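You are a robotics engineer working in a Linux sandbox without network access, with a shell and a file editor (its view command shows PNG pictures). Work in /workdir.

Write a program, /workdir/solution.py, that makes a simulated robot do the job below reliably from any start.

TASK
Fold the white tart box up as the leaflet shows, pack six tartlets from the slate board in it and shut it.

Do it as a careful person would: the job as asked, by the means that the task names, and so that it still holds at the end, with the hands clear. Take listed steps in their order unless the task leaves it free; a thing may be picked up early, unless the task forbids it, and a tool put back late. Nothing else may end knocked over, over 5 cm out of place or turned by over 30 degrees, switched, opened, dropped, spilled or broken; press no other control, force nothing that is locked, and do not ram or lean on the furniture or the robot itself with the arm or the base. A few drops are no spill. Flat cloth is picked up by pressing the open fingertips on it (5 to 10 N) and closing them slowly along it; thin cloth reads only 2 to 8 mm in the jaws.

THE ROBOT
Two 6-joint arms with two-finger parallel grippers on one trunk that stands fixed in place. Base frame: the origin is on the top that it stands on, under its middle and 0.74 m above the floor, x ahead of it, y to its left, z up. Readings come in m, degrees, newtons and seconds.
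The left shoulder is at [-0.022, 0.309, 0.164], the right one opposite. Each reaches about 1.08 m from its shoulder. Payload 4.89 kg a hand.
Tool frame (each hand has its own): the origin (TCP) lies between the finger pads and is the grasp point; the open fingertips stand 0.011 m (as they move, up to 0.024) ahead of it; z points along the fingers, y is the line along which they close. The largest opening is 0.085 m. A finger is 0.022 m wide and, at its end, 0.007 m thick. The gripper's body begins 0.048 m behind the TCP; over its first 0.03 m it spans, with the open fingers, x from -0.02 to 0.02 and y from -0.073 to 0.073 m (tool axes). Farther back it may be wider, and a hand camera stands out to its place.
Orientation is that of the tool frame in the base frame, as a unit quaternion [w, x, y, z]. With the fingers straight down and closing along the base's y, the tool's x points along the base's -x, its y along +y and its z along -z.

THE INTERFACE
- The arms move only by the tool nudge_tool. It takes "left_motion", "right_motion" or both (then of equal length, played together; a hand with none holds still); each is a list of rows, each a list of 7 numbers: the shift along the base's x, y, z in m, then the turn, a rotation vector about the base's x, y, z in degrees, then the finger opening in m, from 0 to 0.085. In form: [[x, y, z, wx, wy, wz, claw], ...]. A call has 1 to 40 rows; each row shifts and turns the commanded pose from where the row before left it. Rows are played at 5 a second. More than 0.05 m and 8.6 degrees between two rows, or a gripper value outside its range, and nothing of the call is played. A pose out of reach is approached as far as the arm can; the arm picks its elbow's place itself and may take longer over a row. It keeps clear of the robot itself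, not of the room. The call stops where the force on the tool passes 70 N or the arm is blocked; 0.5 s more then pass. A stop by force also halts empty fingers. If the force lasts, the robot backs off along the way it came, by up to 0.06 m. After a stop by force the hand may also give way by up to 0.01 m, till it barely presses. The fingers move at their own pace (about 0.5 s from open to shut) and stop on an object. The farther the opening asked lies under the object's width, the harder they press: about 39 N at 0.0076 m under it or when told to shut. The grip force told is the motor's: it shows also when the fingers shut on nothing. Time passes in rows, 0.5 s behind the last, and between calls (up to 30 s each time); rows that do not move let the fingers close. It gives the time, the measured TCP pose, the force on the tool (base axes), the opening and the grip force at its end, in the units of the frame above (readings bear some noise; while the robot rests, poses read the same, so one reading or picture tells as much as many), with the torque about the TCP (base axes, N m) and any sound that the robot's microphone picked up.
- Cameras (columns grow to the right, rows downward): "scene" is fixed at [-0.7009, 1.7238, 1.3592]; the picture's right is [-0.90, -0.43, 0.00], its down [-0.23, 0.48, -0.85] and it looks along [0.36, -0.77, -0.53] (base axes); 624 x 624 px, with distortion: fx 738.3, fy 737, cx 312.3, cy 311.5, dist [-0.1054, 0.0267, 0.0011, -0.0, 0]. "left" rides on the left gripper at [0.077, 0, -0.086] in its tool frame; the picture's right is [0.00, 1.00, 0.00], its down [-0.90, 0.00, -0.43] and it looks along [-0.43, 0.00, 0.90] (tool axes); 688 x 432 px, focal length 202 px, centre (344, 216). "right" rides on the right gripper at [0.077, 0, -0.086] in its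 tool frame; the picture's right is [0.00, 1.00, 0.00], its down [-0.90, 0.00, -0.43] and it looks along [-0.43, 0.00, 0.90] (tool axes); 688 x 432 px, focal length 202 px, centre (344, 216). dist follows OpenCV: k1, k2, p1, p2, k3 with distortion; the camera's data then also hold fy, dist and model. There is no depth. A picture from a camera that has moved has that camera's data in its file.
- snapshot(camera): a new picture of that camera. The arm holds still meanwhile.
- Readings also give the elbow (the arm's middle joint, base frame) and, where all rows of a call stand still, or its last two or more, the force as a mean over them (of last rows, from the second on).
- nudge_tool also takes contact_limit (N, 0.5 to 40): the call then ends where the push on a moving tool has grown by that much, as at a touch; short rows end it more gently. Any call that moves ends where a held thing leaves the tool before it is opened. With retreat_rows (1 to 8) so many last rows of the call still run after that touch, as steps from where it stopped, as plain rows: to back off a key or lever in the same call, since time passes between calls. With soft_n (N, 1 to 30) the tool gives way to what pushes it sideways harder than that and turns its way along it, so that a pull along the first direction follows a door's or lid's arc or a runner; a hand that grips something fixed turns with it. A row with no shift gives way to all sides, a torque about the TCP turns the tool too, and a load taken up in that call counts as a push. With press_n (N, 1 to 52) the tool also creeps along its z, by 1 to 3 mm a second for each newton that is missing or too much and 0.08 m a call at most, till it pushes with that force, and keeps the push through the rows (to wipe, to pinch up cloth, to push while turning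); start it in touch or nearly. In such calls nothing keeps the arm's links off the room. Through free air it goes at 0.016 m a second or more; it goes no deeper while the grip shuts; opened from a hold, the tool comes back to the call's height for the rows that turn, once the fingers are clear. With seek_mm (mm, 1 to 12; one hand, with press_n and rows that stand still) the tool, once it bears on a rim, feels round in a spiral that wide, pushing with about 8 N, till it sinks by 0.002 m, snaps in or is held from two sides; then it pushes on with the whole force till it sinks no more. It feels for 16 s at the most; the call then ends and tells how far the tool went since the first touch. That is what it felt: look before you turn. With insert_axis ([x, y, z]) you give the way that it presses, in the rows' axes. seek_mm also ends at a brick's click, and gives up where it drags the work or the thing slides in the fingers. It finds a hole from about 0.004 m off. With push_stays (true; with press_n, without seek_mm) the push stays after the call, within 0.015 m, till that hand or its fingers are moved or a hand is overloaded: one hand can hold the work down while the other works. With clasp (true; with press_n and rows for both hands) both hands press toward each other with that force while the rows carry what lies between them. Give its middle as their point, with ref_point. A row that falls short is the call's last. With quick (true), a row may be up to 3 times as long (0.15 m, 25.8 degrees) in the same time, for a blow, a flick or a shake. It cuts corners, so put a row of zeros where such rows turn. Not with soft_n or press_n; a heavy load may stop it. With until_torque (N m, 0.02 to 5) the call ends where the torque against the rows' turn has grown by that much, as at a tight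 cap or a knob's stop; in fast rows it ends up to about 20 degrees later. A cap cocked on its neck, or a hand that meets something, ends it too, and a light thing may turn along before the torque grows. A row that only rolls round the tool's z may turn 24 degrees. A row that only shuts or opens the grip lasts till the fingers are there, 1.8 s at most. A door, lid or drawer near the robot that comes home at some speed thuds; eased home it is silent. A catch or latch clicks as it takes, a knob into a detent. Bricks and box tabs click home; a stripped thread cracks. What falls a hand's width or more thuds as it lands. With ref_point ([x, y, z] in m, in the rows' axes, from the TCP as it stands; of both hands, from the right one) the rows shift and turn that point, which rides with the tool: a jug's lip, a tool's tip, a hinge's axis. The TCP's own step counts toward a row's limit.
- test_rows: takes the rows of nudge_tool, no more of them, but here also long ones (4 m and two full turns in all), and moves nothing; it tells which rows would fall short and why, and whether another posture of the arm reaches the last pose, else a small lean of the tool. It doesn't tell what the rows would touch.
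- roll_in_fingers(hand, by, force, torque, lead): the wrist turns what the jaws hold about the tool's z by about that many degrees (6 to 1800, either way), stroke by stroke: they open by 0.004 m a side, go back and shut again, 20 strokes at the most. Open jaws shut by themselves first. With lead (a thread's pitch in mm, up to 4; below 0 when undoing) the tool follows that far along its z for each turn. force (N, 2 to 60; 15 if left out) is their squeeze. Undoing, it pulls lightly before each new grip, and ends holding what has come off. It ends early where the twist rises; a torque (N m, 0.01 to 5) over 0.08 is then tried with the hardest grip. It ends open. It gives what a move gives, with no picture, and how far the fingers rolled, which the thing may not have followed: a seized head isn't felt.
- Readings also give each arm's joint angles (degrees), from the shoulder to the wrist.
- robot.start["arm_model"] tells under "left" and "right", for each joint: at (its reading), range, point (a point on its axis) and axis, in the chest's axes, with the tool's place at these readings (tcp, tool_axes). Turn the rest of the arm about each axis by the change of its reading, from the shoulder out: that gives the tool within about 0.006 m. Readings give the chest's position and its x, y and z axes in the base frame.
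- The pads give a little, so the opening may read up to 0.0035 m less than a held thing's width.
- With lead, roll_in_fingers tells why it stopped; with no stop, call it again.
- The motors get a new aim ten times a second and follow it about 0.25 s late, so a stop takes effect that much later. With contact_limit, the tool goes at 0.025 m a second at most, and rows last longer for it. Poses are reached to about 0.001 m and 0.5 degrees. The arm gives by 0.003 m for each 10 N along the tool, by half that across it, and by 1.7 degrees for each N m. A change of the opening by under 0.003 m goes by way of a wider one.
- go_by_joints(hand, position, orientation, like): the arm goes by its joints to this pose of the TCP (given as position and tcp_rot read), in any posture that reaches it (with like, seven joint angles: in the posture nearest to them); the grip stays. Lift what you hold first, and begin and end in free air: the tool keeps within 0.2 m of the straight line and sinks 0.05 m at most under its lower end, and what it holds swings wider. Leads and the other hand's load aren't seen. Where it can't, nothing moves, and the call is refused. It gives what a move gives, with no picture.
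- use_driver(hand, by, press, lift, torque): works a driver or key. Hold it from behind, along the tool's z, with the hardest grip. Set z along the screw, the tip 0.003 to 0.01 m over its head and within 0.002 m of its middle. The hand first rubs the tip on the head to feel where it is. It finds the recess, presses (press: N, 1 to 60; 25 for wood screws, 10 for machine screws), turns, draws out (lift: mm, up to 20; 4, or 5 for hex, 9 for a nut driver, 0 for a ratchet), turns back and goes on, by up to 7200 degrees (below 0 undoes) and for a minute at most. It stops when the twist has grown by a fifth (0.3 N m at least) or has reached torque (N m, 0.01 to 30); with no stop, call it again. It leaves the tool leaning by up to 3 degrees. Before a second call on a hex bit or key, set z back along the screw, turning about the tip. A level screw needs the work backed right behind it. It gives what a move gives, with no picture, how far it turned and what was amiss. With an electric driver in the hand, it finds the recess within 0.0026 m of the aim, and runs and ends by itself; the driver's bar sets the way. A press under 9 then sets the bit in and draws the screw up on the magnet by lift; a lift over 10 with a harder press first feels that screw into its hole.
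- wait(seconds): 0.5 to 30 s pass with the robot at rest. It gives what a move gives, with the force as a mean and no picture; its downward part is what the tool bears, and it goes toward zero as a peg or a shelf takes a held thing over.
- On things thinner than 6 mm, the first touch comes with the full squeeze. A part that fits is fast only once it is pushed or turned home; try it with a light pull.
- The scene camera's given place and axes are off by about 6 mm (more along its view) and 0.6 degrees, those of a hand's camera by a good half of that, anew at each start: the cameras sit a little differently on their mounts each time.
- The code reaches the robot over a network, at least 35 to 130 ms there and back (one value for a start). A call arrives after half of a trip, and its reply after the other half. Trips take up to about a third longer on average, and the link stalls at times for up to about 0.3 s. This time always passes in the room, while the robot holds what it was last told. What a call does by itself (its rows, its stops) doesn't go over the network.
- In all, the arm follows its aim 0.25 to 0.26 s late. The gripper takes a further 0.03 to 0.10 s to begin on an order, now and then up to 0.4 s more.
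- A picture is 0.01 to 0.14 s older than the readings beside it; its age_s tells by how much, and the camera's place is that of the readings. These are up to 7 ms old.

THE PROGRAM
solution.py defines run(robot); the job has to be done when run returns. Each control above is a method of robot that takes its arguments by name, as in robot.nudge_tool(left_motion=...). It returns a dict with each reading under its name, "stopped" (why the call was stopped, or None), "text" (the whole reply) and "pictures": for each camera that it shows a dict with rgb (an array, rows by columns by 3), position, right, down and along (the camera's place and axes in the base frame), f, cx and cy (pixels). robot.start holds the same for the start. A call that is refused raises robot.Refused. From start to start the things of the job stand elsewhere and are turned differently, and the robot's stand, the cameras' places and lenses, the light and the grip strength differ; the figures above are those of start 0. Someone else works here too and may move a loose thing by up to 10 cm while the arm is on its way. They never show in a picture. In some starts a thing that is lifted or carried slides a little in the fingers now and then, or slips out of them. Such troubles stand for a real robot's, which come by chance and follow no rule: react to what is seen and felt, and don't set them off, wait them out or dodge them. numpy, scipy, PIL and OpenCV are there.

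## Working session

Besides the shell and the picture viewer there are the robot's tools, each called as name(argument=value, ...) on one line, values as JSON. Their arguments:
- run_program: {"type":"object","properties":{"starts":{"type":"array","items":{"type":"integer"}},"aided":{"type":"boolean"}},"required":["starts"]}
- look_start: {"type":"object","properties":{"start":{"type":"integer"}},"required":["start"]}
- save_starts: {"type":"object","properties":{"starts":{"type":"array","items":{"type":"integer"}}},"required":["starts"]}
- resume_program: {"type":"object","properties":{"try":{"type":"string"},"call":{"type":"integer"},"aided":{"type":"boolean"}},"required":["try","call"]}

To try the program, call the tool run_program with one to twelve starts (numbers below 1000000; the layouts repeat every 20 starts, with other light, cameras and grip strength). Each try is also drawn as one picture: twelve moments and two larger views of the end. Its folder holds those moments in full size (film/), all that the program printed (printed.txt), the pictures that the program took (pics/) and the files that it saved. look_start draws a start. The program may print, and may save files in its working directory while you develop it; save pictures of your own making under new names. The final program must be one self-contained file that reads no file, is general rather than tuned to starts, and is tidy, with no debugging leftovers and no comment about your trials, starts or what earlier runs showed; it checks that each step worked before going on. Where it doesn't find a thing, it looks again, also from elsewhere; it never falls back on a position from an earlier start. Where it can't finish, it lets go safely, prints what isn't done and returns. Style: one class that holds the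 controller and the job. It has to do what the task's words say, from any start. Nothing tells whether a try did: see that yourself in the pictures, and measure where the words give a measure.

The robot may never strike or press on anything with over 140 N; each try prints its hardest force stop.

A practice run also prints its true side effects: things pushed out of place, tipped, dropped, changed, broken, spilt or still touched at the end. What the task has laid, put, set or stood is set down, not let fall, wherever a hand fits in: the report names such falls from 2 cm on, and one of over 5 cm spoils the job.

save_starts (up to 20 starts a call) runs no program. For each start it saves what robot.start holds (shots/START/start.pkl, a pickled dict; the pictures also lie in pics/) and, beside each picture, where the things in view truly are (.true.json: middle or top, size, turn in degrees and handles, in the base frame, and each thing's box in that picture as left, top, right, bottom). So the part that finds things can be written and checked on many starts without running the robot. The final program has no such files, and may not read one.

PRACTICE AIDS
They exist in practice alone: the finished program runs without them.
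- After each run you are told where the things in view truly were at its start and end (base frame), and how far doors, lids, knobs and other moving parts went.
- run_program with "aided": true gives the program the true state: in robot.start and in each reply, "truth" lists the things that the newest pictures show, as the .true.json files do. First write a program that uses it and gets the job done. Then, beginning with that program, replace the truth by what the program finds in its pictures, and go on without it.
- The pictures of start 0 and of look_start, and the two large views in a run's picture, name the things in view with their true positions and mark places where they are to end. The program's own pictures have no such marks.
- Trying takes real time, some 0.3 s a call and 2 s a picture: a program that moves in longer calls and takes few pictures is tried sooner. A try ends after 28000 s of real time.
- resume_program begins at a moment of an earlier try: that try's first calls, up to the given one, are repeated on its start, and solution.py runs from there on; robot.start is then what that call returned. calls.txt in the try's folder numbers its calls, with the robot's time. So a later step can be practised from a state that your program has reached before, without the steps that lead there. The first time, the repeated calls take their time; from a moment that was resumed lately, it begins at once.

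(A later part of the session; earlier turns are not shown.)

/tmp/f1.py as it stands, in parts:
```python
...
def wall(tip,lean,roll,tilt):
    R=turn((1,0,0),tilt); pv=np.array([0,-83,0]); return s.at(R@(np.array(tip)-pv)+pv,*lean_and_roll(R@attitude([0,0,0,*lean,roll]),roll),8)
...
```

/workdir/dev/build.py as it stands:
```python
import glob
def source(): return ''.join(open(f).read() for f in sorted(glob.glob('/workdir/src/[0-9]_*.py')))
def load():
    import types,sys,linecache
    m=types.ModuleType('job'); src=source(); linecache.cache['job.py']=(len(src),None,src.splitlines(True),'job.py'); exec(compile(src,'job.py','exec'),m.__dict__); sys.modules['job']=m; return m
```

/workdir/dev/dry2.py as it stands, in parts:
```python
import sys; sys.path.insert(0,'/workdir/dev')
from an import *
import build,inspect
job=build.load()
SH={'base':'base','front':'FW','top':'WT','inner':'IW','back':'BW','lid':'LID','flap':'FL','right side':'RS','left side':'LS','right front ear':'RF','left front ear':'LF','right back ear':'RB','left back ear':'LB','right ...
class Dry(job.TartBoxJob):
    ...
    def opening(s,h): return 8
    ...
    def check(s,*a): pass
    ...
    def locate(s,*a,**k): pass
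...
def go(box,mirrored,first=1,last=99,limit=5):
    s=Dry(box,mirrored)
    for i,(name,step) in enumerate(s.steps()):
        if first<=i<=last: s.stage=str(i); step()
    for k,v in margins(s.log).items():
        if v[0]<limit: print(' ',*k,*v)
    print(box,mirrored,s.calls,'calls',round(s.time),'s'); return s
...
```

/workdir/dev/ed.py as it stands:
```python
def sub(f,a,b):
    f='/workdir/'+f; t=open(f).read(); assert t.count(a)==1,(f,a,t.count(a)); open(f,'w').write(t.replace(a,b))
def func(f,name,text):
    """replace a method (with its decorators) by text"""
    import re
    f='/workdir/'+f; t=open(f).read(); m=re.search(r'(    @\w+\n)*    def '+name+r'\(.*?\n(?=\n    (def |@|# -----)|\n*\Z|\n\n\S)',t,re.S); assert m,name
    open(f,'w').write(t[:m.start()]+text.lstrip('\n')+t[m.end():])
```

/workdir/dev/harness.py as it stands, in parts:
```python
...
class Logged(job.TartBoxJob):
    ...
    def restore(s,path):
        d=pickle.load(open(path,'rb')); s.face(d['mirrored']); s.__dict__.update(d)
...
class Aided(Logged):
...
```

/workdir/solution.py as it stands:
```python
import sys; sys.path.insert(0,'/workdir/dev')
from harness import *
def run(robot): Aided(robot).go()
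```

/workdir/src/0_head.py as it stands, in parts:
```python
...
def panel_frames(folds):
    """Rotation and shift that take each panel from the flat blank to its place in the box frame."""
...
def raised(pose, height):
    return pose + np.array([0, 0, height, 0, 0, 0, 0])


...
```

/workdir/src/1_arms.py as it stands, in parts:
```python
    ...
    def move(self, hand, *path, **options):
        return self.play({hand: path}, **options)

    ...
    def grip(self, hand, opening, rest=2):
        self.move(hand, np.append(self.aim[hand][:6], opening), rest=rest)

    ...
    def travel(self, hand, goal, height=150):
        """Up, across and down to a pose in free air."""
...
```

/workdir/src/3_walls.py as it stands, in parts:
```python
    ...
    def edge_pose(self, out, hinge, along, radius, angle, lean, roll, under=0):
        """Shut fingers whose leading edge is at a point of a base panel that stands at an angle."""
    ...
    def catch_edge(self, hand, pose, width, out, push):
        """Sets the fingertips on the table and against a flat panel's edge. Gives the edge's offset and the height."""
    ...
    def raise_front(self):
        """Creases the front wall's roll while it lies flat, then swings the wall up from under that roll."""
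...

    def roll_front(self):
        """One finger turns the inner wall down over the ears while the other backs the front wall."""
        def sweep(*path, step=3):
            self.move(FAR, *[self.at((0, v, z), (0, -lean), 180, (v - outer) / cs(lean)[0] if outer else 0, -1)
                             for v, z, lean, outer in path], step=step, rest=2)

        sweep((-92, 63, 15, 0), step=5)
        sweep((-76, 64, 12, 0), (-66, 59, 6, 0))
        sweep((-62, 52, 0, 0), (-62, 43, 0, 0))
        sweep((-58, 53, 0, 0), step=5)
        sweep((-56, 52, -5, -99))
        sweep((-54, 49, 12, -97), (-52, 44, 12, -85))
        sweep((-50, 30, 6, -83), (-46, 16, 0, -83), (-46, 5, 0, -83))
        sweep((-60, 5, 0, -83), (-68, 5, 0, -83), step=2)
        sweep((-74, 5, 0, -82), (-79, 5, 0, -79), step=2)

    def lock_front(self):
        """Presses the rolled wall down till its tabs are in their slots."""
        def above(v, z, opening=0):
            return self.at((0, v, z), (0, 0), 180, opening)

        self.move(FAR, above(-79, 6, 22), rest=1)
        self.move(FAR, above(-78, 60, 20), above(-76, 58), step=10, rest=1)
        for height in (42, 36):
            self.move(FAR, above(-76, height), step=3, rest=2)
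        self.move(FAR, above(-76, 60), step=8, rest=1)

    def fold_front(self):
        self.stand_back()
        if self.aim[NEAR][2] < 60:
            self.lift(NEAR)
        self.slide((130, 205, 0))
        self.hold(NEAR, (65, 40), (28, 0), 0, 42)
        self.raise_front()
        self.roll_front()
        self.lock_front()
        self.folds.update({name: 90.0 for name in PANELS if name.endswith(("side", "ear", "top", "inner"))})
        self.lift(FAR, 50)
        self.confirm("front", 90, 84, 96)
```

run_program(starts=[5,9,1,19], aided=true)

```text
start 5: the program ran to its end; ended at 471 s after 284 calls; force stops 0; side effects: tart box is still touched; picture: runs/058_start5/film.png
truly, at the start (base frame, m): white tart box middle [0.198, -0.152, 0.002], turned -148.0 degrees; tartlet middle [0.135, 0.16, 0.021], turned 17.0 degrees; white tart box inside top [0.199, -0.153, 0.003], turned -148.0 degrees; tartlet middle [0.244, 0.183, 0.021], turned 64.0 degrees; tartlet middle [0.115, 0.27, 0.021], turned -124.0 degrees; tartlet middle [0.179, 0.227, 0.021], turned -30.0 degrees; tartlet middle [0.2, 0.117, 0.021], turned 111.0 degrees; white tart box left front ear middle [0.25, 0.008, 0.002], turned to -0.0 degrees (shut 90.0, open 0.0); white tart box left side middle [0.307, -0.083, 0.002], turned to 0.0 degrees (shut 90.0, open 0.0); white tart box left back ear middle [0.363, -0.17, 0.002], turned to 0.0 degrees (shut 90.0, open 0.0); slate board middle [0.157, 0.194, 0.006], turned -124.0 degrees; white tart box front wall middle [0.142, -0.064, 0.002], turned to -0.0 degrees (shut 90.0, open 0.0); white tart box wall top middle [0.128, -0.042, 0.002], turned to -0.0 degrees (shut 90.0, open 0.0); white tart box inner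 wall middle [0.115, -0.02, 0.002], turned to 0.0 degrees (shut 90.0, open 0.0); white tart box left lid wing middle [0.409, -0.262, 0.002], turned to 0.0 degrees (shut 90.0, open 0.0); white tart box back wall middle [0.254, -0.24, 0.002], turned to -0.0 degrees (shut 90.0, open 0.0)
truly, at the end (base frame, m): white tart box middle [0.131, -0.206, 0.001], turned -179.0 degrees; tartlet middle [0.135, 0.16, 0.021], turned 17.0 degrees; white tart box inside top [0.132, -0.208, 0.003], turned -179.0 degrees; tartlet middle [0.07, 0.204, 0.021], turned -77.0 degrees; tartlet middle [0.244, 0.183, 0.021], turned 64.0 degrees; tartlet middle [0.115, 0.27, 0.021], turned -124.0 degrees; tartlet middle [0.179, 0.227, 0.021], turned -30.0 degrees; tartlet middle [0.2, 0.117, 0.021], turned 111.0 degrees; white tart box left back ear middle [0.218, -0.286, 0.027], turned to 84.1 degrees (shut 90.0, open 0.0); white tart box left side middle [0.241, -0.204, 0.024], turned to 82.2 degrees (shut 90.0, open 0.0); white tart box back wall middle [0.134, -0.311, 0.002], turned to 0.3 degrees (shut 90.0, open 0.0); white tart box inner wall middle [0.129, -0.076, 0.045], turned to 57.7 degrees (shut 90.0, open 0.0); white tart box left front ear middle [0.211, -0.126, 0.028], turned to 88.2 degrees (shut 90.0, open 0.0); white tart box wall top middle [0.129, -0.081, 0.022], turned to 2.8 degrees (shut 90.0, open 0.0); white tart box front wall middle [0.13, -0.104, 0.011], turned to 24.4 degrees (shut 90.0, open 0.0); white tart box right front ear middle [0.049, -0.127, 0.027], turned to 85.3 degrees (shut 90.0, open 0.0)
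truly, parts that move: white tart box left front ear turns from 90 (shut) to 0 (open) degrees: -0 at the start, -10.1 to 161.6 on the way, 88.2 at the end; white tart box left side turns from 90 (shut) to 0 (open) degrees: 0 at the start, 0 to 139.3 on the way, 82.2 at the end; white tart box left back ear turns from 90 (shut) to 0 (open) degrees: 0 at the start, -10.1 to 156.5 on the way, 84.1 at the end; white tart box front wall turns from 90 (shut) to 0 (open) degrees: -0 at the start, -0.3 to 63.1 on the way, 24.4 at the end; white tart box wall top turns from 90 (shut) to 0 (open) degrees: -0 at the start, -0 to 13 on the way, 2.8 at the end; white tart box inner wall turns from 90 (shut) to 0 (open) degrees: 0 at the start, 0 to 109.5 on the way, 57.7 at the end; white tart box left lid wing turns from 90 (shut) to 0 (open) degrees: 0 at the start, 0 to 0 on the way, 0 at the end; white tart box back wall turns from 90 (shut) to 0 (open) degrees: -0 at the start, -0.9 to 0.3 on the way, 0.3 at the end
FAILED rolling the front wall RuntimeError('front 24.4') call 284 901 s real

start 9: the program ran to its end; ended at 479 s after 282 calls; force stops 0; side effects: tart box is still touched; picture: runs/058_start9/film.png
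truly, at the start (base frame, m): white tart box middle [0.058, -0.185, 0.002], turned 167.0 degrees; tartlet middle [0.137, 0.137, 0.021], turned -165.0 degrees; white tart box inside top [0.057, -0.187, 0.003], turned 167.0 degrees; tartlet middle [0.045, 0.2, 0.021], turned -24.0 degrees; tartlet middle [0.06, 0.121, 0.021], turned -71.0 degrees; tartlet middle [0.213, 0.152, 0.021], turned 101.0 degrees; tartlet middle [0.197, 0.23, 0.021], turned 148.0 degrees; tartlet middle [0.121, 0.215, 0.021], turned -118.0 degrees; white tart box left front ear middle [0.208, -0.111, 0.002], turned to -0.0 degrees (shut 90.0, open 0.0); slate board middle [0.129, 0.176, 0.006], turned 101.0 degrees
truly, at the end (base frame, m): white tart box middle [0.131, -0.207, 0.001], turned -179.0 degrees; tartlet middle [0.137, 0.137, 0.021], turned -165.0 degrees; white tart box inside top [0.131, -0.208, 0.003], turned -179.0 degrees; tartlet middle [0.045, 0.2, 0.021], turned -24.0 degrees; tartlet middle [0.06, 0.121, 0.021], turned -71.0 degrees; tartlet middle [0.213, 0.152, 0.021], turned 101.0 degrees; tartlet middle [0.197, 0.23, 0.021], turned 148.0 degrees; tartlet middle [0.121, 0.215, 0.021], turned -118.0 degrees; white tart box left back ear middle [0.217, -0.285, 0.027], turned to 86.4 degrees (shut 90.0, open 0.0); white tart box left side middle [0.241, -0.204, 0.024], turned to 81.6 degrees (shut 90.0, open 0.0); white tart box inner wall middle [0.128, -0.092, 0.043], turned to 91.1 degrees (shut 90.0, open 0.0); white tart box back wall middle [0.133, -0.311, 0.002], turned to 0.4 degrees (shut 90.0, open 0.0); white tart box left front ear middle [0.211, -0.126, 0.028], turned to 89.4 degrees (shut 90.0, open 0.0); white tart box wall top middle [0.128, -0.082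, 0.023], turned to 9.6 degrees (shut 90.0, open 0.0); white tart box front wall middle [0.129, -0.105, 0.011], turned to 25.7 degrees (shut 90.0, open 0.0); white tart box right front ear middle [0.048, -0.128, 0.027], turned to 85.2 degrees (shut 90.0, open 0.0)
truly, parts that move: white tart box left front ear turns from 90 (shut) to 0 (open) degrees: -0 at the start, -11.3 to 161.6 on the way, 89.4 at the end; white tart box left side turns from 90 (shut) to 0 (open) degrees: 0 at the start, 0 to 139.9 on the way, 81.6 at the end; white tart box left back ear turns from 90 (shut) to 0 (open) degrees: 0 at the start, -11.3 to 158.2 on the way, 86.4 at the end; white tart box front wall turns from 90 (shut) to 0 (open) degrees: -0 at the start, -0.3 to 77 on the way, 25.7 at the end; white tart box wall top turns from 90 (shut) to 0 (open) degrees: -0 at the start, -0 to 25.5 on the way, 9.6 at the end; white tart box inner wall turns from 90 (shut) to 0 (open) degrees: 0 at the start, 0 to 154.4 on the way, 91.1 at the end; white tart box back wall turns from 90 (shut) to 0 (open) degrees: -0 at the start, -0.4 to 0.4 on the way, 0.4 at the end; white tart box right front ear turns from 90 (shut) to 0 (open) degrees: -0 at the start, -21.4 to 158.1 on the way, 85.2 at the end
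FAILED rolling the front wall RuntimeError('front 25.7') call 282 960 s real

start 1: the program ran to its end; ended at 450 s after 274 calls; force stops 0; side effects: tart box is still touched; picture: runs/058_start1/film.png
truly, at the start (base frame, m): white tart box middle [0.157, 0.199, 0.002], turned -21.0 degrees; tartlet middle [0.057, -0.235, 0.021], turned -104.0 degrees; white tart box inside top [0.157, 0.201, 0.003], turned -21.0 degrees; tartlet middle [0.129, -0.264, 0.021], turned 162.0 degrees; tartlet middle [0.087, -0.16, 0.021], turned -57.0 degrees; tartlet middle [0.159, -0.19, 0.021], turned -151.0 degrees; tart box leaflet middle [0.468, 0.132, 0.133], turned -105.0 degrees; white tart box right front ear middle [0.238, 0.053, 0.002], turned to -0.0 degrees (shut 90.0, open 0.0); white tart box right side middle [0.277, 0.153, 0.002], turned to 0.0 degrees (shut 90.0, open 0.0); white tart box right back ear middle [0.314, 0.25, 0.002], turned to 0.0 degrees (shut 90.0, open 0.0)
truly, at the end (base frame, m): white tart box middle [0.131, 0.208, 0.001], turned -1.0 degrees; tartlet middle [0.057, -0.235, 0.021], turned -104.0 degrees; white tart box inside top [0.131, 0.209, 0.003], turned -1.0 degrees; tartlet middle [0.129, -0.264, 0.021], turned 162.0 degrees; tartlet middle [0.087, -0.16, 0.021], turned -57.0 degrees; tartlet middle [0.231, -0.219, 0.021], turned 115.0 degrees; tartlet middle [0.159, -0.19, 0.021], turned -151.0 degrees; white tart box right back ear middle [0.218, 0.286, 0.027], turned to 84.1 degrees (shut 90.0, open 0.0); white tart box right side middle [0.241, 0.205, 0.024], turned to 82.5 degrees (shut 90.0, open 0.0); white tart box inner wall middle [0.129, 0.094, 0.043], turned to 91.3 degrees (shut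 90.0, open 0.0); white tart box back wall middle [0.134, 0.312, 0.002], turned to 0.3 degrees (shut 90.0, open 0.0); white tart box right front ear middle [0.211, 0.126, 0.028], turned to 87.0 degrees (shut 90.0, open 0.0); white tart box wall top middle [0.128, 0.083, 0.024], turned to 9.6 degrees (shut 90.0, open 0.0); white tart box front wall middle [0.129, 0.106, 0.012], turned to 26.1 degrees (shut 90.0, open 0.0); white tart box left front ear middle [0.049, 0.129, 0.027], turned to 85.3 degrees (shut 90.0, open 0.0); white tart box left back ear middle [0.049, 0.29, 0.027], turned to 84.1 degrees (shut 90.0, open 0.0)
truly, parts that move: white tart box right front ear turns from 90 (shut) to 0 (open) degrees: -0 at the start, -13.5 to 162.5 on the way, 87 at the end; white tart box right side turns from 90 (shut) to 0 (open) degrees: 0 at the start, 0 to 140.9 on the way, 82.5 at the end; white tart box right back ear turns from 90 (shut) to 0 (open) degrees: 0 at the start, -13.5 to 156.6 on the way, 84.1 at the end; white tart box back wall turns from 90 (shut) to 0 (open) degrees: -0 at the start, -0.7 to 0.3 on the way, 0.3 at the end; white tart box right lid wing turns from 90 (shut) to 0 (open) degrees: 0 at the start, 0 to 0.1 on the way, 0 at the end; white tart box front wall turns from 90 (shut) to 0 (open) degrees: -0 at the start, -0.3 to 75.4 on the way, 26.1 at the end; white tart box lid turns from 90 (shut) to 0 (open) degrees: 0 at the start, -0.3 to 0.2 on the way, -0.1 at the end; white tart box wall top turns from 90 (shut) to 0 (open) degrees: -0 at the start, -0 to 25.5 on the way, 9.6 at the end
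FAILED rolling the front wall RuntimeError('front 26.1') call 274 855 s real

start 19: the program ran to its end; ended at 444 s after 272 calls; force stops 0; side effects: tart box is still touched; picture: runs/058_start19/film.png
truly, at the start (base frame, m): white tart box middle [0.153, 0.152, 0.002], turned -4.0 degrees; tartlet middle [0.188, -0.186, 0.021], turned 144.0 degrees; white tart box inside top [0.153, 0.154, 0.003], turned -4.0 degrees; tartlet middle [0.189, -0.106, 0.021], turned 97.0 degrees; tartlet middle [0.11, -0.185, 0.021], turned 50.0 degrees; tartlet middle [0.032, -0.183, 0.021], turned -44.0 degrees; tartlet middle [0.112, -0.105, 0.021], turned 3.0 degrees; tartlet middle [0.034, -0.103, 0.021], turned -91.0 degrees; tart box leaflet middle [0.415, 0.105, 0.133], turned -92.0 degrees; white tart box right front ear middle [0.275, 0.038, 0.002], turned to -0.0 degrees (shut 90.0, open 0.0)
truly, at the end (base frame, m): white tart box middle [0.131, 0.21, 0.001], turned -1.0 degrees; tartlet middle [0.188, -0.186, 0.021], turned 144.0 degrees; white tart box inside top [0.131, 0.212, 0.003], turned -1.0 degrees; tartlet middle [0.189, -0.106, 0.021], turned 97.0 degrees; tartlet middle [0.11, -0.185, 0.021], turned 50.0 degrees; tartlet middle [0.032, -0.183, 0.021], turned -44.0 degrees; tartlet middle [0.112, -0.105, 0.021], turned 3.0 degrees; tartlet middle [0.034, -0.103, 0.021], turned -91.0 degrees; white tart box right back ear middle [0.217, 0.289, 0.027], turned to 84.1 degrees (shut 90.0, open 0.0); white tart box right side middle [0.24, 0.207, 0.024], turned to 82.4 degrees (shut 90.0, open 0.0); white tart box inner wall middle [0.128, 0.098, 0.044], turned to 91.3 degrees (shut 90.0, open 0.0); white tart box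 back wall middle [0.133, 0.314, 0.002], turned to 0.3 degrees (shut 90.0, open 0.0); white tart box wall top middle [0.128, 0.086, 0.025], turned to 9.7 degrees (shut 90.0, open 0.0); white tart box right front ear middle [0.21, 0.128, 0.028], turned to 87.1 degrees (shut 90.0, open 0.0); white tart box front wall middle [0.128, 0.108, 0.012], turned to 28.7 degrees (shut 90.0, open 0.0); white tart box left front ear middle [0.048, 0.132, 0.027], turned to 85.6 degrees (shut 90.0, open 0.0)
truly, parts that move: white tart box right front ear turns from 90 (shut) to 0 (open) degrees: -0 at the start, -12.9 to 162.7 on the way, 87.1 at the end; white tart box right side turns from 90 (shut) to 0 (open) degrees: 0 at the start, 0 to 140.6 on the way, 82.4 at the end; white tart box right back ear turns from 90 (shut) to 0 (open) degrees: 0 at the start, -12.9 to 156.6 on the way, 84.1 at the end; white tart box back wall turns from 90 (shut) to 0 (open) degrees: -0 at the start, -0.9 to 0.3 on the way, 0.3 at the end; white tart box right lid wing turns from 90 (shut) to 0 (open) degrees: 0 at the start, 0 to 0.1 on the way, 0.1 at the end; white tart box front wall turns from 90 (shut) to 0 (open) degrees: -0 at the start, -0.3 to 76.2 on the way, 28.7 at the end; white tart box wall top turns from 90 (shut) to 0 (open) degrees: -0 at the start, -0 to 25.5 on the way, 9.7 at the end; white tart box inner wall turns from 90 (shut) to 0 (open) degrees: 0 at the start, 0 to 154.4 on the way, 91.3 at the end
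FAILED rolling the front wall RuntimeError('front 28.7') call 272 852 s real
```

```bash
cd /workdir; for s in 1 5; do echo "--- $s"; awk '/hold<fold_front/,/Traceback/' runs/058_start$s/calls.log | cut -c1-140; done; grep -h "==" runs/058_start1/calls.log | tail -2; grep -h "SETTLE" runs/058_start*/calls.log | head
```

```text
--- 1
238 hold<fold_front:282  n[65,40,7] F[-5,3,33] w0.2  
239 travel<raise_front:256  f[1,-194,95] F[-1,0,0] w0.2  
240 travel<raise_front:260  f[1,-194,73] F[0,0,1] w0.2  
   locate [129.6, 206.1, -0.2] was [129.6, 206.4, -0.3]
244 catch_edge<raise_front:351  f[1,-192,5] F[0,0,0] w0.2  
246 catch_edge<raise_front:355  f[0,-192,0] F[0,0,3] w0.2  
247 catch_edge<raise_front:361  f[0,-187,0] F[1,-13,9] w0.2 miss4  
248 raise_front<fold_front:447  f[0,-186,0] F[-1,-21,8] w0.2 miss6  
249 raise_front<fold_front:448  f[-2,-167,32] F[-6,-17,14] w0.2 miss6 IW=41 WT=13 box[130.9, 208.8, -1.2] 
250 raise_front<fold_front:451  f[-1,-145,40] F[-6,-7,29] w0.2 miss11 IW=84 WT=2 
251 raise_front<fold_front:452  f[-1,-190,9] F[0,0,0] w0.2 IW=36 
   locate [130.9, 208.8, -1.2] was [129.6, 206.1, -0.2]
254 raise_front<fold_front:456  f[-1,-152,30] F[0,-2,-1] w0.2 IW=55 WT=6 FW=10 
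255 raise_front<fold_front:456  f[-1,-126,52] F[0,-3,-1] w0.2 IW=69 WT=10 FW=32 
256 raise_front<fold_front:456  f[0,-92,62] F[0,-2,2] w0.2 IW=76 FW=58 LS=82 
257 sweep<roll_front:461  f[-1,-93,64] F[0,-2,2] w0.2 IW=79 FW=49 
258 sweep<roll_front:461  f[-1,-67,60] F[0,-1,3] w0.2 IW=83 WT=12 FW=70 
259 sweep<roll_front:461  f[0,-61,48] F[-1,1,11] w0.2 miss5 IW=101 RS=84 FW=75 LF=87 LS=84 
260 sweep<roll_front:461  f[0,-58,53] F[0,-1,3] w0.2 IW=94 
261 sweep<roll_front:461  f[-1,-78,55] F[1,-1,3] w43.6 IW=89 WT=8 FW=38 LF=85 
262 sweep<roll_front:461  f[-1,-69,42] F[1,-2,4] w34.4 IW=128 RS=83 WT=11 LF=100 RF=100 
263 sweep<roll_front:461  f[-1,-64,7] F[1,-1,10] w38.0 FW=22 IW=154 WT=26 LF=85 RF=87 
264 sweep<roll_front:461  f[-1,-74,6] F[0,2,4] w14.8 FW=19 WT=21 
265 sweep<roll_front:461  f[-1,-77,6] F[-1,3,4] w0.1 FW=23 
266 lock_front<fold_front:479  f[-1,-77,7] F[-1,2,3] w22.4 FW=12 WT=17 box[131.2, 207.6, -1.3] 
267 lock_front<fold_front:480  f[-1,-75,58] F[-1,0,0] w0.0 IW=91 FW=26 WT=10 
268 lock_front<fold_front:482  f[-1,-75,42] F[0,0,0] w0.0  
269 lock_front<fold_front:482  f[-1,-75,35] F[0,0,0] w0.0  
270 lock_front<fold_front:483  f[-1,-75,60] F[0,-1,-1] w0.0  
271 lift<fold_front:233  f[-2,-76,110] F[-1,-1,-1] w0.0  
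   locate [131.2, 207.6, -1.3] was [130.9, 208.8, -1.2]
Traceback (most recent call last):
--- 5
248 hold<fold_front:282  n[65,40,7] F[-6,2,33] w0.1  
249 travel<raise_front:256  f[0,-193,97] F[0,-1,-1] w0.0  
250 travel<raise_front:260  f[0,-192,73] F[0,1,-1] w0.0  
   locate [130.1, 204.3, -0.1] was [130.1, 204.4, 0.1]
254 catch_edge<raise_front:351  f[-1,-193,6] F[0,1,1] w0.0  
256 catch_edge<raise_front:355  f[0,-192,0] F[-1,-1,3] w0.0  
257 catch_edge<raise_front:361  f[0,-187,0] F[0,-13,6] w0.0  
258 raise_front<fold_front:447  f[-1,-186,0] F[0,-17,6] w0.0 miss6 box[130.6, 205.4, -0.3] 
259 raise_front<fold_front:448  f[-2,-166,33] F[-6,-17,15] w0.0 miss6 IW=41 WT=13 box[131.1, 207.3, -0.7] 
260 raise_front<fold_front:451  f[-2,-143,40] F[-7,-6,31] w0.0 miss11 IW=86 WT=2 
261 raise_front<fold_front:452  f[0,-190,10] F[0,0,-1] w0.0 IW=39 
   locate [131.4, 207.4, -0.9] was [130.1, 204.3, -0.1]
264 raise_front<fold_front:456  f[-1,-151,29] F[0,-2,-1] w0.0 IW=57 WT=7 FW=10 
265 raise_front<fold_front:456  f[-1,-124,52] F[0,-3,0] w0.0 IW=73 WT=10 FW=30 
266 raise_front<fold_front:456  f[0,-92,62] F[1,-2,2] w0.0 IW=79 FW=54 
267 sweep<roll_front:461  f[-2,-92,64] F[-1,-2,2] w0.0 IW=85 FW=43 
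268 sweep<roll_front:461  f[-2,-66,60] F[1,-1,3] w0.0 IW=91 FW=62 
269 sweep<roll_front:461  f[-2,-62,46] F[-2,-1,6] w0.0 IW=110 WT=12 RS=90 LF=88 RF=91 LS=90 
270 sweep<roll_front:461  f[-2,-58,53] F[0,0,0] w0.0 RS=82 IW=58 FW=32 WT=3 LF=85 RF=88 LS=84 
271 sweep<roll_front:461  f[-1,-77,54] F[0,0,0] w43.3  
272 sweep<roll_front:461  f[-2,-68,40] F[0,0,0] w34.1  
273 sweep<roll_front:461  f[-2,-64,5] F[2,0,4] w36.9 FW=26 
274 sweep<roll_front:461  f[-2,-75,6] F[-1,1,1] w14.8  
275 sweep<roll_front:461  f[-2,-79,5] F[0,0,0] w0.1  
276 lock_front<fold_front:479  f[-2,-78,7] F[1,1,2] w22.0 FW=22 
277 lock_front<fold_front:480  f[0,-76,58] F[0,0,0] w0.0 FW=24 
278 lock_front<fold_front:482  f[-2,-75,43] F[0,0,0] w0.0 box[131.4, 206.4, -1.2] 
279 lock_front<fold_front:482  f[-1,-75,36] F[0,0,0] w0.0  
280 lock_front<fold_front:483  f[-2,-75,59] F[-1,0,-1] w0.0  
281 lift<fold_front:233  f[-2,-76,109] F[0,0,-1] w0.0  
   locate [131.4, 206.2, -1.1] was [131.4, 207.4, -0.9]
Traceback (most recent call last):
== 8 folding in the fourth ear (from call 193, 312.3 s)
== 9 rolling the front wall (from call 214, 349.3 s)
280 lift<fold_front:234 SETTLE 2.4->1.1 dt0.8 None
```

```bash
cd /workdir; python - <<'E'
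import sys; sys.path.insert(0,'/workdir/dev')
from ed import *
f='src/3_walls.py'
func(f,'raise_front','''
    def crease_front(self):
        """Catches the front wall's free edge and bends its inner wall over, so that fingers get under it."""
        out, offset = np.array([0, -1]), 0

        def pose(radius, angle, lean):
            return self.edge_pose(out, 133.4 + offset, 0, radius, angle, lean, 90)

        self.travel(FAR, raised(pose(48, 0, 2), 70), 120)
        self.locate()
        offset, height = self.catch_edge(FAR, pose, 41.6, out, 12)
        self.move(FAR, raised(pose(33.4, 0, 2), height), step=1.5, rest=1)
        self.move(FAR, *[raised(pose(*point), height) for point in (
            (33.6, 8, 5), (34, 15, 9), (34.5, 23, 13), (35, 30, 16), (35.5, 37, 18), (36, 45, 20))], step=1.5)
        self.move(FAR, *[pose(35, angle, 20) for angle in (55, 70, 85, 100, 112, 122)], step=2.5, rest=4)
        self.move(FAR, *[pose(38, angle, 20) for angle in (100, 80, 55)], pose(55, 35, 20), step=6)
''')
func(f,'roll_front','''
    def roll_front(self):
        """One finger swings the wall up and turns its inner wall down over the ears; the other then backs the wall."""
        def pose(v, z, lean, outer=0):
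            return self.at((0, v, z), (0, -lean), 180, (v - outer) / cs(lean)[0] if outer else 0, -1)

        def sweep(*path, step=3):
            self.move(FAR, *[pose(*point) for point in path], step=step, rest=2)

        def arc(radius, angle, lean):
            (c, s), (c_lean, s_lean) = cs(angle), cs(lean)
            return -81.5 - radius * c - 7 * c_lean, HALF_CARD + radius * s - 7 * s_lean, lean

        self.move(FAR, pose(-185, 25, 30), pose(-175, 10, 32), step=10)
        self.locate()
        sweep(arc(72, 10, 32), arc(66, 13, 32), arc(63, 22, 32), arc(62, 35, 32))
        sweep(arc(61, 50, 30), arc(61, 65, 28), arc(61, 80, 24))
        sweep(arc(61, 92, 18), arc(61, 103, 12))
        sweep((-70, 57, 5), (-67, 53, 0))
        sweep((-65, 54, -5, -110))
        sweep((-63, 51, 14, -108))
        sweep((-56, 46, 14, -85))
        sweep((-50, 30, 6, -83), (-46, 16, 0, -83), (-46, 5, 0, -83))
        sweep((-60, 5, 0, -83), (-68, 5, 0, -83), step=2)
        sweep((-74, 5, 0, -82), (-79, 5, 0, -79), step=2)
''')
sub(f,"self.raise_front()","self.crease_front()")
open('solution.py','w').write('''import sys; sys.path.insert(0,'/workdir/dev')
from harness import *
def run(robot):
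    s=Aided(robot); s.restore('../058_start1/state_214.pkl'); s.go(9)
''')
E
python - <<'E'
import sys; sys.path.insert(0,'/workdir/dev')
from dry2 import *
go((130,205,0),False,9,9,limit=8)
E
tail -2 runs/058_start1/calls.txt
```

```text
  9:crease_front/catch_edge far mast 7 [130, 11, 24, 0, -2, 90, 0]
  9:crease_front far mast 7 [130, 24, 36, 0, -14, 90, 0]
(130, 205, 0) False 29 calls 71 s
273 450.2 s snapshot
274 450.3 s snapshot
```

resume_program(try="058_start1", call=214, aided=true)

```text
start 1: the program ran to its end; ended at 449 s after 59 calls; force stops 0; side effects: tart box is still touched; picture: runs/059_start1/film.png
truly, at the start (base frame, m): white tart box middle [0.157, 0.199, 0.002], turned -21.0 degrees; tartlet middle [0.057, -0.235, 0.021], turned -104.0 degrees; white tart box inside top [0.157, 0.201, 0.003], turned -21.0 degrees; tartlet middle [0.129, -0.264, 0.021], turned 162.0 degrees; tartlet middle [0.087, -0.16, 0.021], turned -57.0 degrees; tartlet middle [0.159, -0.19, 0.021], turned -151.0 degrees; tart box leaflet middle [0.468, 0.132, 0.133], turned -105.0 degrees; white tart box right front ear middle [0.238, 0.053, 0.002], turned to -0.0 degrees (shut 90.0, open 0.0); white tart box right side middle [0.277, 0.153, 0.002], turned to 0.0 degrees (shut 90.0, open 0.0); white tart box right back ear middle [0.314, 0.25, 0.002], turned to 0.0 degrees (shut 90.0, open 0.0)
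truly, at the end (base frame, m): white tart box middle [0.132, 0.208, 0.001], turned -1.0 degrees; tartlet middle [0.057, -0.235, 0.021], turned -104.0 degrees; white tart box inside top [0.132, 0.209, 0.003], turned -1.0 degrees; tartlet middle [0.129, -0.264, 0.021], turned 162.0 degrees; tartlet middle [0.087, -0.16, 0.021], turned -57.0 degrees; tartlet middle [0.231, -0.219, 0.021], turned 115.0 degrees; tartlet middle [0.159, -0.19, 0.021], turned -151.0 degrees; white tart box right back ear middle [0.218, 0.286, 0.027], turned to 85.0 degrees (shut 90.0, open 0.0); white tart box right side middle [0.242, 0.205, 0.024], turned to 81.5 degrees (shut 90.0, open 0.0); white tart box back wall middle [0.134, 0.312, 0.002], turned to 0.3 degrees (shut 90.0, open 0.0); white tart box right front ear middle [0.211, 0.126, 0.028], turned to 87.0 degrees (shut 90.0, open 0.0); white tart box inner wall middle [0.128, 0.062, 0.02], turned to 51.8 degrees (shut 90.0, open 0.0); white tart box left front ear middle [0.048, 0.129, 0.028], turned to 84.3 degrees (shut 90.0, open 0.0); white tart box front wall middle [0.129, 0.103, 0.002], turned to -0.0 degrees (shut 90.0, open 0.0); white tart box wall top middle [0.129, 0.078, 0.002], turned to 3.3 degrees (shut 90.0, open 0.0); white tart box left back ear middle [0.049, 0.29, 0.027], turned to 84.9 degrees (shut 90.0, open 0.0)
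truly, parts that move: white tart box right front ear turns from 90 (shut) to 0 (open) degrees: -0 at the start, -17.9 to 162.1 on the way, 87 at the end; white tart box right side turns from 90 (shut) to 0 (open) degrees: 0 at the start, 0 to 142.4 on the way, 81.5 at the end; white tart box right back ear turns from 90 (shut) to 0 (open) degrees: 0 at the start, -17.9 to 156.4 on the way, 85 at the end; white tart box back wall turns from 90 (shut) to 0 (open) degrees: -0 at the start, -0.3 to 0.3 on the way, 0.3 at the end; white tart box right lid wing turns from 90 (shut) to 0 (open) degrees: 0 at the start, 0 to 0 on the way, 0 at the end; white tart box front wall turns from 90 (shut) to 0 (open) degrees: -0 at the start, -0.1 to 9.6 on the way, -0 at the end; white tart box lid turns from 90 (shut) to 0 (open) degrees: 0 at the start, -0.1 to 0.2 on the way, -0.1 at the end; white tart box wall top turns from 90 (shut) to 0 (open) degrees: -0 at the start, -0 to 13.6 on the way, 3.3 at the end
FAILED rolling the front wall RuntimeError('front -0.0') call 273 170 s real
```

```bash
cd /workdir; awk '/hold<fold_front/,/Traceback/' runs/059_start1/calls.log | cut -c1-140 | head -22
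```

```text
238 hold<fold_front:282  n[66,39,7] F[-6,-1,33] w0.0  
239 travel<crease_front:256  f[1,-193,96] F[1,0,1] w0.0  
240 travel<crease_front:260  f[1,-194,73] F[0,0,0] w0.0  
   locate [130.1, 205.6, -0.1] was [129.9, 205.3, -0.1]
244 catch_edge<crease_front:351  f[1,-193,5] F[1,1,2] w0.0  
246 catch_edge<crease_front:355  f[-1,-192,0] F[0,1,2] w0.0  
247 catch_edge<crease_front:361  f[0,-187,0] F[1,-13,9] w0.0  
248 crease_front<fold_front:447  f[-1,-186,0] F[2,-19,10] w0.0 miss5 box[130.9, 207.1, -0.7] 
249 crease_front<fold_front:448  f[-2,-178,21] F[-1,-17,5] w0.0 miss6 IW=13 WT=14 FW=2 box[131.4, 208.7, -1.0] 
250 crease_front<fold_front:450  f[1,-130,28] F[0,-4,3] w0.0 IW=100 WT=12 FW=-0 
251 crease_front<fold_front:451  f[0,-193,28] F[0,1,-1] w0.0 IW=52 WT=5 
252 roll_front<fold_front:465  f[-1,-177,10] F[0,-1,0] w0.0  
   locate [131.4, 208.3, -1.1] was [130.1, 205.6, -0.1]
255 sweep<roll_front:459  f[0,-140,34] F[0,-2,-1] w0.0 IW=71 WT=8 FW=10 
256 sweep<roll_front:459  f[-1,-100,59] F[0,0,0] w0.0 IW=52 FW=-0 WT=3 
257 sweep<roll_front:459  f[-1,-76,60] F[0,0,0] w0.0  
258 sweep<roll_front:459  f[-1,-69,53] F[0,0,0] w0.0  
259 sweep<roll_front:459  f[-1,-91,56] F[0,0,0] w45.0  
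260 sweep<roll_front:459  f[-1,-87,46] F[0,0,0] w46.4  
261 sweep<roll_front:459  f[0,-73,42] F[0,0,0] w30.6  
262 sweep<roll_front:459  f[-1,-67,5] F[0,0,0] w37.4 box[131.6, 207.6, -1.2] 
263 sweep<roll_front:459  f[-1,-76,5] F[0,0,0] w15.0  
```

```bash
cd /workdir; python - <<'E'
import sys; sys.path.insert(0,'/workdir/dev')
from ed import *
f='src/3_walls.py'
sub(f,"(55, 70, 85, 100, 112, 122)], step=2.5, rest=4)","(55, 70, 85, 100, 112, 125)], step=2.5, rest=10)")
func(f,'roll_front','''
    def lift_front(self):
        """Takes the inner wall between the fingers and lifts the front wall off the table by it."""
        def pose(angle, opening, out=0):
            axes, shift = panel_frames({"front": angle, "top": 5, "inner": 52 - angle / 5})["inner"]
            return self.at(axes @ [0, -155 - out, HALF_CARD] + shift, (0, 0.8 * angle - 33), 180, opening)

        self.move(FAR, pose(0, 26, 45), step=10, rest=1)
        self.locate()
        self.move(FAR, pose(0, 26, 35), pose(0, 26), step=8, rest=1)
        self.grip(FAR, 0)
        self.check(1.5 < self.opening(FAR) < 6, "the fingers miss the inner wall")
        self.move(FAR, *[pose(angle, 0) for angle in range(10, 71, 10)], step=5, turn_step=4, rest=4)
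        self.move(FAR, pose(55, 0), pose(38, 0), step=8, turn_step=6)
        self.grip(FAR, 26, rest=1)
        self.move(FAR, pose(38, 26, 40), step=12)

    def roll_front(self):
        """One finger swings the wall up and turns its inner wall down over the ears; the other then backs the wall."""
        def pose(v, z, lean, outer=0):
            return self.at((0, v, z), (0, -lean), 180, (v - outer) / cs(lean)[0] if outer else 0, -1)

        def sweep(*path, step=3):
            self.move(FAR, *[pose(*point) for point in path], step=step, rest=2)

        def behind(radius, angle, lean):
            (c, s), (c_lean, s_lean) = cs(angle), cs(lean)
            return -81.5 - radius * c - 10 * c_lean, HALF_CARD + radius * s - 7 * s_lean, lean

        self.move(FAR, pose(-165, 90, 15), pose(-160, 20, 28), step=15)
        self.locate()
        sweep(behind(62, 18, 28), behind(46, 25, 28), behind(44, 45, 28), behind(44, 65, 24), behind(44, 90, 18), step=4)
        sweep((-89, 53, 15), (-80, 60, 10), (-70, 60, 5))
        sweep((-66, 53, 0))
        sweep((-65, 54, -5, -110))
        sweep((-63, 51, 14, -108))
        sweep((-56, 46, 14, -85))
        sweep((-50, 30, 6, -83), (-46, 16, 0, -83), (-46, 5, 0, -83))
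        sweep((-60, 5, 0, -83), (-68, 5, 0, -83), step=2)
        sweep((-74, 5, 0, -82), (-79, 5, 0, -79), step=2)
''')
sub(f,"        self.roll_front()","        self.lift_front()\n        self.roll_front()")
E
python - <<'E'
import sys; sys.path.insert(0,'/workdir/dev')
from dry2 import *
go((130,205,0),False,9,9,limit=8)
E
cat > dev/lg.sh <<'E'
#!/bin/bash
# lg.sh run from to
awk "/$2/,/${3:-Traceback}/" /workdir/runs/$1/calls.log | cut -c1-${4:-140}
E
chmod +x dev/lg.sh
```

```text
  9:crease_front/catch_edge far mast 7 [130, 11, 24, 0, -2, 90, 0]
  9:crease_front far mast 7 [130, 24, 36, 0, -14, 90, 0]
(130, 205, 0) False 35 calls 85 s
```

resume_program(try="058_start1", call=214, aided=true)

```text
start 1: the program ran to its end; ended at 465 s after 68 calls; force stops 0; side effects: tart box is still touched; picture: runs/060_start1/film.png
truly, at the start (base frame, m): white tart box middle [0.157, 0.199, 0.002], turned -21.0 degrees; tartlet middle [0.057, -0.235, 0.021], turned -104.0 degrees; white tart box inside top [0.157, 0.201, 0.003], turned -21.0 degrees; tartlet middle [0.129, -0.264, 0.021], turned 162.0 degrees; tartlet middle [0.087, -0.16, 0.021], turned -57.0 degrees; tartlet middle [0.159, -0.19, 0.021], turned -151.0 degrees; tart box leaflet middle [0.468, 0.132, 0.133], turned -105.0 degrees; white tart box right front ear middle [0.238, 0.053, 0.002], turned to -0.0 degrees (shut 90.0, open 0.0); white tart box right side middle [0.277, 0.153, 0.002], turned to 0.0 degrees (shut 90.0, open 0.0); white tart box right back ear middle [0.314, 0.25, 0.002], turned to 0.0 degrees (shut 90.0, open 0.0)
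truly, at the end (base frame, m): white tart box middle [0.132, 0.207, 0.001], turned -1.0 degrees; tartlet middle [0.057, -0.235, 0.021], turned -104.0 degrees; white tart box inside top [0.132, 0.208, 0.003], turned -1.0 degrees; tartlet middle [0.129, -0.264, 0.021], turned 162.0 degrees; tartlet middle [0.087, -0.16, 0.021], turned -57.0 degrees; tartlet middle [0.231, -0.219, 0.021], turned 115.0 degrees; tartlet middle [0.159, -0.19, 0.021], turned -151.0 degrees; white tart box right back ear middle [0.217, 0.286, 0.026], turned to 85.0 degrees (shut 90.0, open 0.0); white tart box right side middle [0.241, 0.205, 0.024], turned to 84.1 degrees (shut 90.0, open 0.0); white tart box inner wall middle [0.131, 0.115, 0.055], turned to 71.1 degrees (shut 90.0, open 0.0); white tart box wall top middle [0.131, 0.097, 0.04], turned to 26.2 degrees (shut 90.0, open 0.0); white tart box back wall middle [0.134, 0.311, 0.002], turned to 0.4 degrees (shut 90.0, open 0.0); white tart box front wall middle [0.131, 0.111, 0.019], turned to 51.9 degrees (shut 90.0, open 0.0); white tart box right front ear middle [0.211, 0.126, 0.027], turned to 86.9 degrees (shut 90.0, open 0.0); white tart box left front ear middle [0.051, 0.127, 0.027], turned to 84.5 degrees (shut 90.0, open 0.0); white tart box left back ear middle [0.051, 0.289, 0.026], turned to 84.8 degrees (shut 90.0, open 0.0)
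truly, parts that move: white tart box right front ear turns from 90 (shut) to 0 (open) degrees: -0 at the start, -0 to 90 on the way, 86.9 at the end; white tart box right side turns from 90 (shut) to 0 (open) degrees: 0 at the start, 0 to 90.1 on the way, 84.1 at the end; white tart box right back ear turns from 90 (shut) to 0 (open) degrees: 0 at the start, 0 to 85.1 on the way, 85 at the end; white tart box left side turns from 90 (shut) to 0 (open) degrees: 82.1 at the start, 81.6 to 90.1 on the way, 84.7 at the end; white tart box left back ear turns from 90 (shut) to 0 (open) degrees: 84.9 at the start, 84.8 to 84.9 on the way, 84.8 at the end; white tart box left front ear turns from 90 (shut) to 0 (open) degrees: 84.4 at the start, 84.3 to 90 on the way, 84.5 at the end; white tart box back wall turns from 90 (shut) to 0 (open) degrees: 0.1 at the start, -0 to 0.4 on the way, 0.4 at the end; white tart box front wall turns from 90 (shut) to 0 (open) degrees: 0 at the start, -0.1 to 90.6 on the way, 51.9 at the end
FAILED rolling the front wall RuntimeError('front 51.9') call 282 194 s real
```

```bash
cd /workdir; dev/lg.sh 060_start1 '^250 ' '== 10'
```

```text
250 crease_front<fold_front:450  f[1,-129,27] F[0,-3,3] w0.0 IW=103 WT=12 FW=-0 
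251 crease_front<fold_front:451  f[0,-193,29] F[1,0,0] w0.0 IW=56 WT=5 
252 lift_front<fold_front:459  f[-1,-172,58] F[0,0,0] w26.5  
   locate [131.6, 208.4, -1.2] was [130.2, 205.6, -0.2]
255 lift_front<fold_front:461  f[0,-146,20] F[0,0,0] w26.5  
256 grip<lift_front:214  f[0,-145,20] F[0,2,1] w2.8 IW=53 
257 lift_front<fold_front:464  f[0,-92,70] F[0,-3,-3] w2.8 IW=41 FW=69 box[132.2, 207.6, -0.8] 
258 lift_front<fold_front:465  f[1,-124,56] F[2,0,-2] w2.8 IW=46 FW=38 
259 grip<lift_front:214  f[1,-124,56] F[0,0,0] w25.9 FW=33 
260 lift_front<fold_front:467  f[1,-126,96] F[-1,0,0] w25.9  
261 roll_front<fold_front:481  f[1,-161,19] F[1,-1,0] w0.0  
   locate [132.4, 207.4, -0.9] was [131.6, 208.4, -1.2]
264 sweep<roll_front:475  f[1,-93,45] F[-2,-3,1] w0.0 IW=51 FW=87 RF=89 LF=89 
265 sweep<roll_front:475  f[0,-71,61] F[0,-1,1] w0.0 IW=65 WT=7 
266 sweep<roll_front:475  f[0,-68,55] F[0,-1,4] w0.0 IW=82 WT=9 
267 sweep<roll_front:475  f[0,-89,59] F[1,0,3] w45.7 IW=88 FW=76 RF=87 LF=87 
268 sweep<roll_front:475  f[0,-87,48] F[1,-1,3] w45.9 IW=92 
269 sweep<roll_front:475  f[0,-72,44] F[0,-1,4] w30.7 WT=11 IW=96 FW=85 RS=82 RF=89 LF=89 
270 sweep<roll_front:475  f[0,-65,13] F[0,0,21] w41.8 miss7 IW=114 FW=89 WT=33 RS=85 LS=85 
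271 sweep<roll_front:475  f[0,-75,6] F[0,5,3] w16.1 IW=122 WT=47 RS=87 LS=87 !! (right hand): the held thing left the tool; the commanded po
272 sweep<roll_front:475  f[0,-75,6] F[1,0,2] w16.1  
273 sweep<roll_front:475  f[0,-79,5] F[-1,3,0] w9.3 WT=57 
274 lock_front<fold_front:498  f[1,-79,5] F[0,4,-2] w22.8 IW=120 WT=50 
275 lock_front<fold_front:499  f[1,-77,59] F[0,0,1] w0.0 IW=78 WT=28 RS=84 FW=56 RF=87 LF=84 LS=85 
276 lock_front<fold_front:501  f[2,-74,47] F[-2,4,12] w0.0 miss6 IW=92 WT=31 RS=90 RF=89 LF=87 LS=90 
277 lock_front<fold_front:501  f[2,-74,47] F[0,-1,28] w0.0 miss11  
278 lock_front<fold_front:502  f[0,-77,60] F[-1,0,0] w0.0 IW=77 RS=84 WT=28 FW=54 RF=87 LF=84 LS=85 
279 lift<fold_front:233  f[-1,-77,110] F[-1,0,0] w0.0 IW=71 WT=26 FW=52 box[132.4, 206.6, -0.9] 
   locate [132.4, 206.6, -0.9] was [132.4, 207.4, -0.9]
Traceback (most recent call last):
  File "/workdir/dev/harness.py", line 66, in go
    if first<=i<=last: s.mark(f'{i} {name}'); step()
                                              ~~~~^^
  File "job.py", line 516, in fold_front
    self.confirm("front", 90, 84, 96)
    ~~~~~~~~~~~~^^^^^^^^^^^^^^^^^^^^^
  File "/workdir/dev/harness.py", line 83, in confirm
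    if a: s.folds[name]=a[0]; s.check(low<=a[0]<=high,f'{name} {a[0]}')
                              ~~~~~~~^^^^^^^^^^^^^^^^^^^^^^^^^^^^^^^^^^
  File "job.py", line 266, in check
    raise RuntimeError(complaint)
RuntimeError: front 51.9
```

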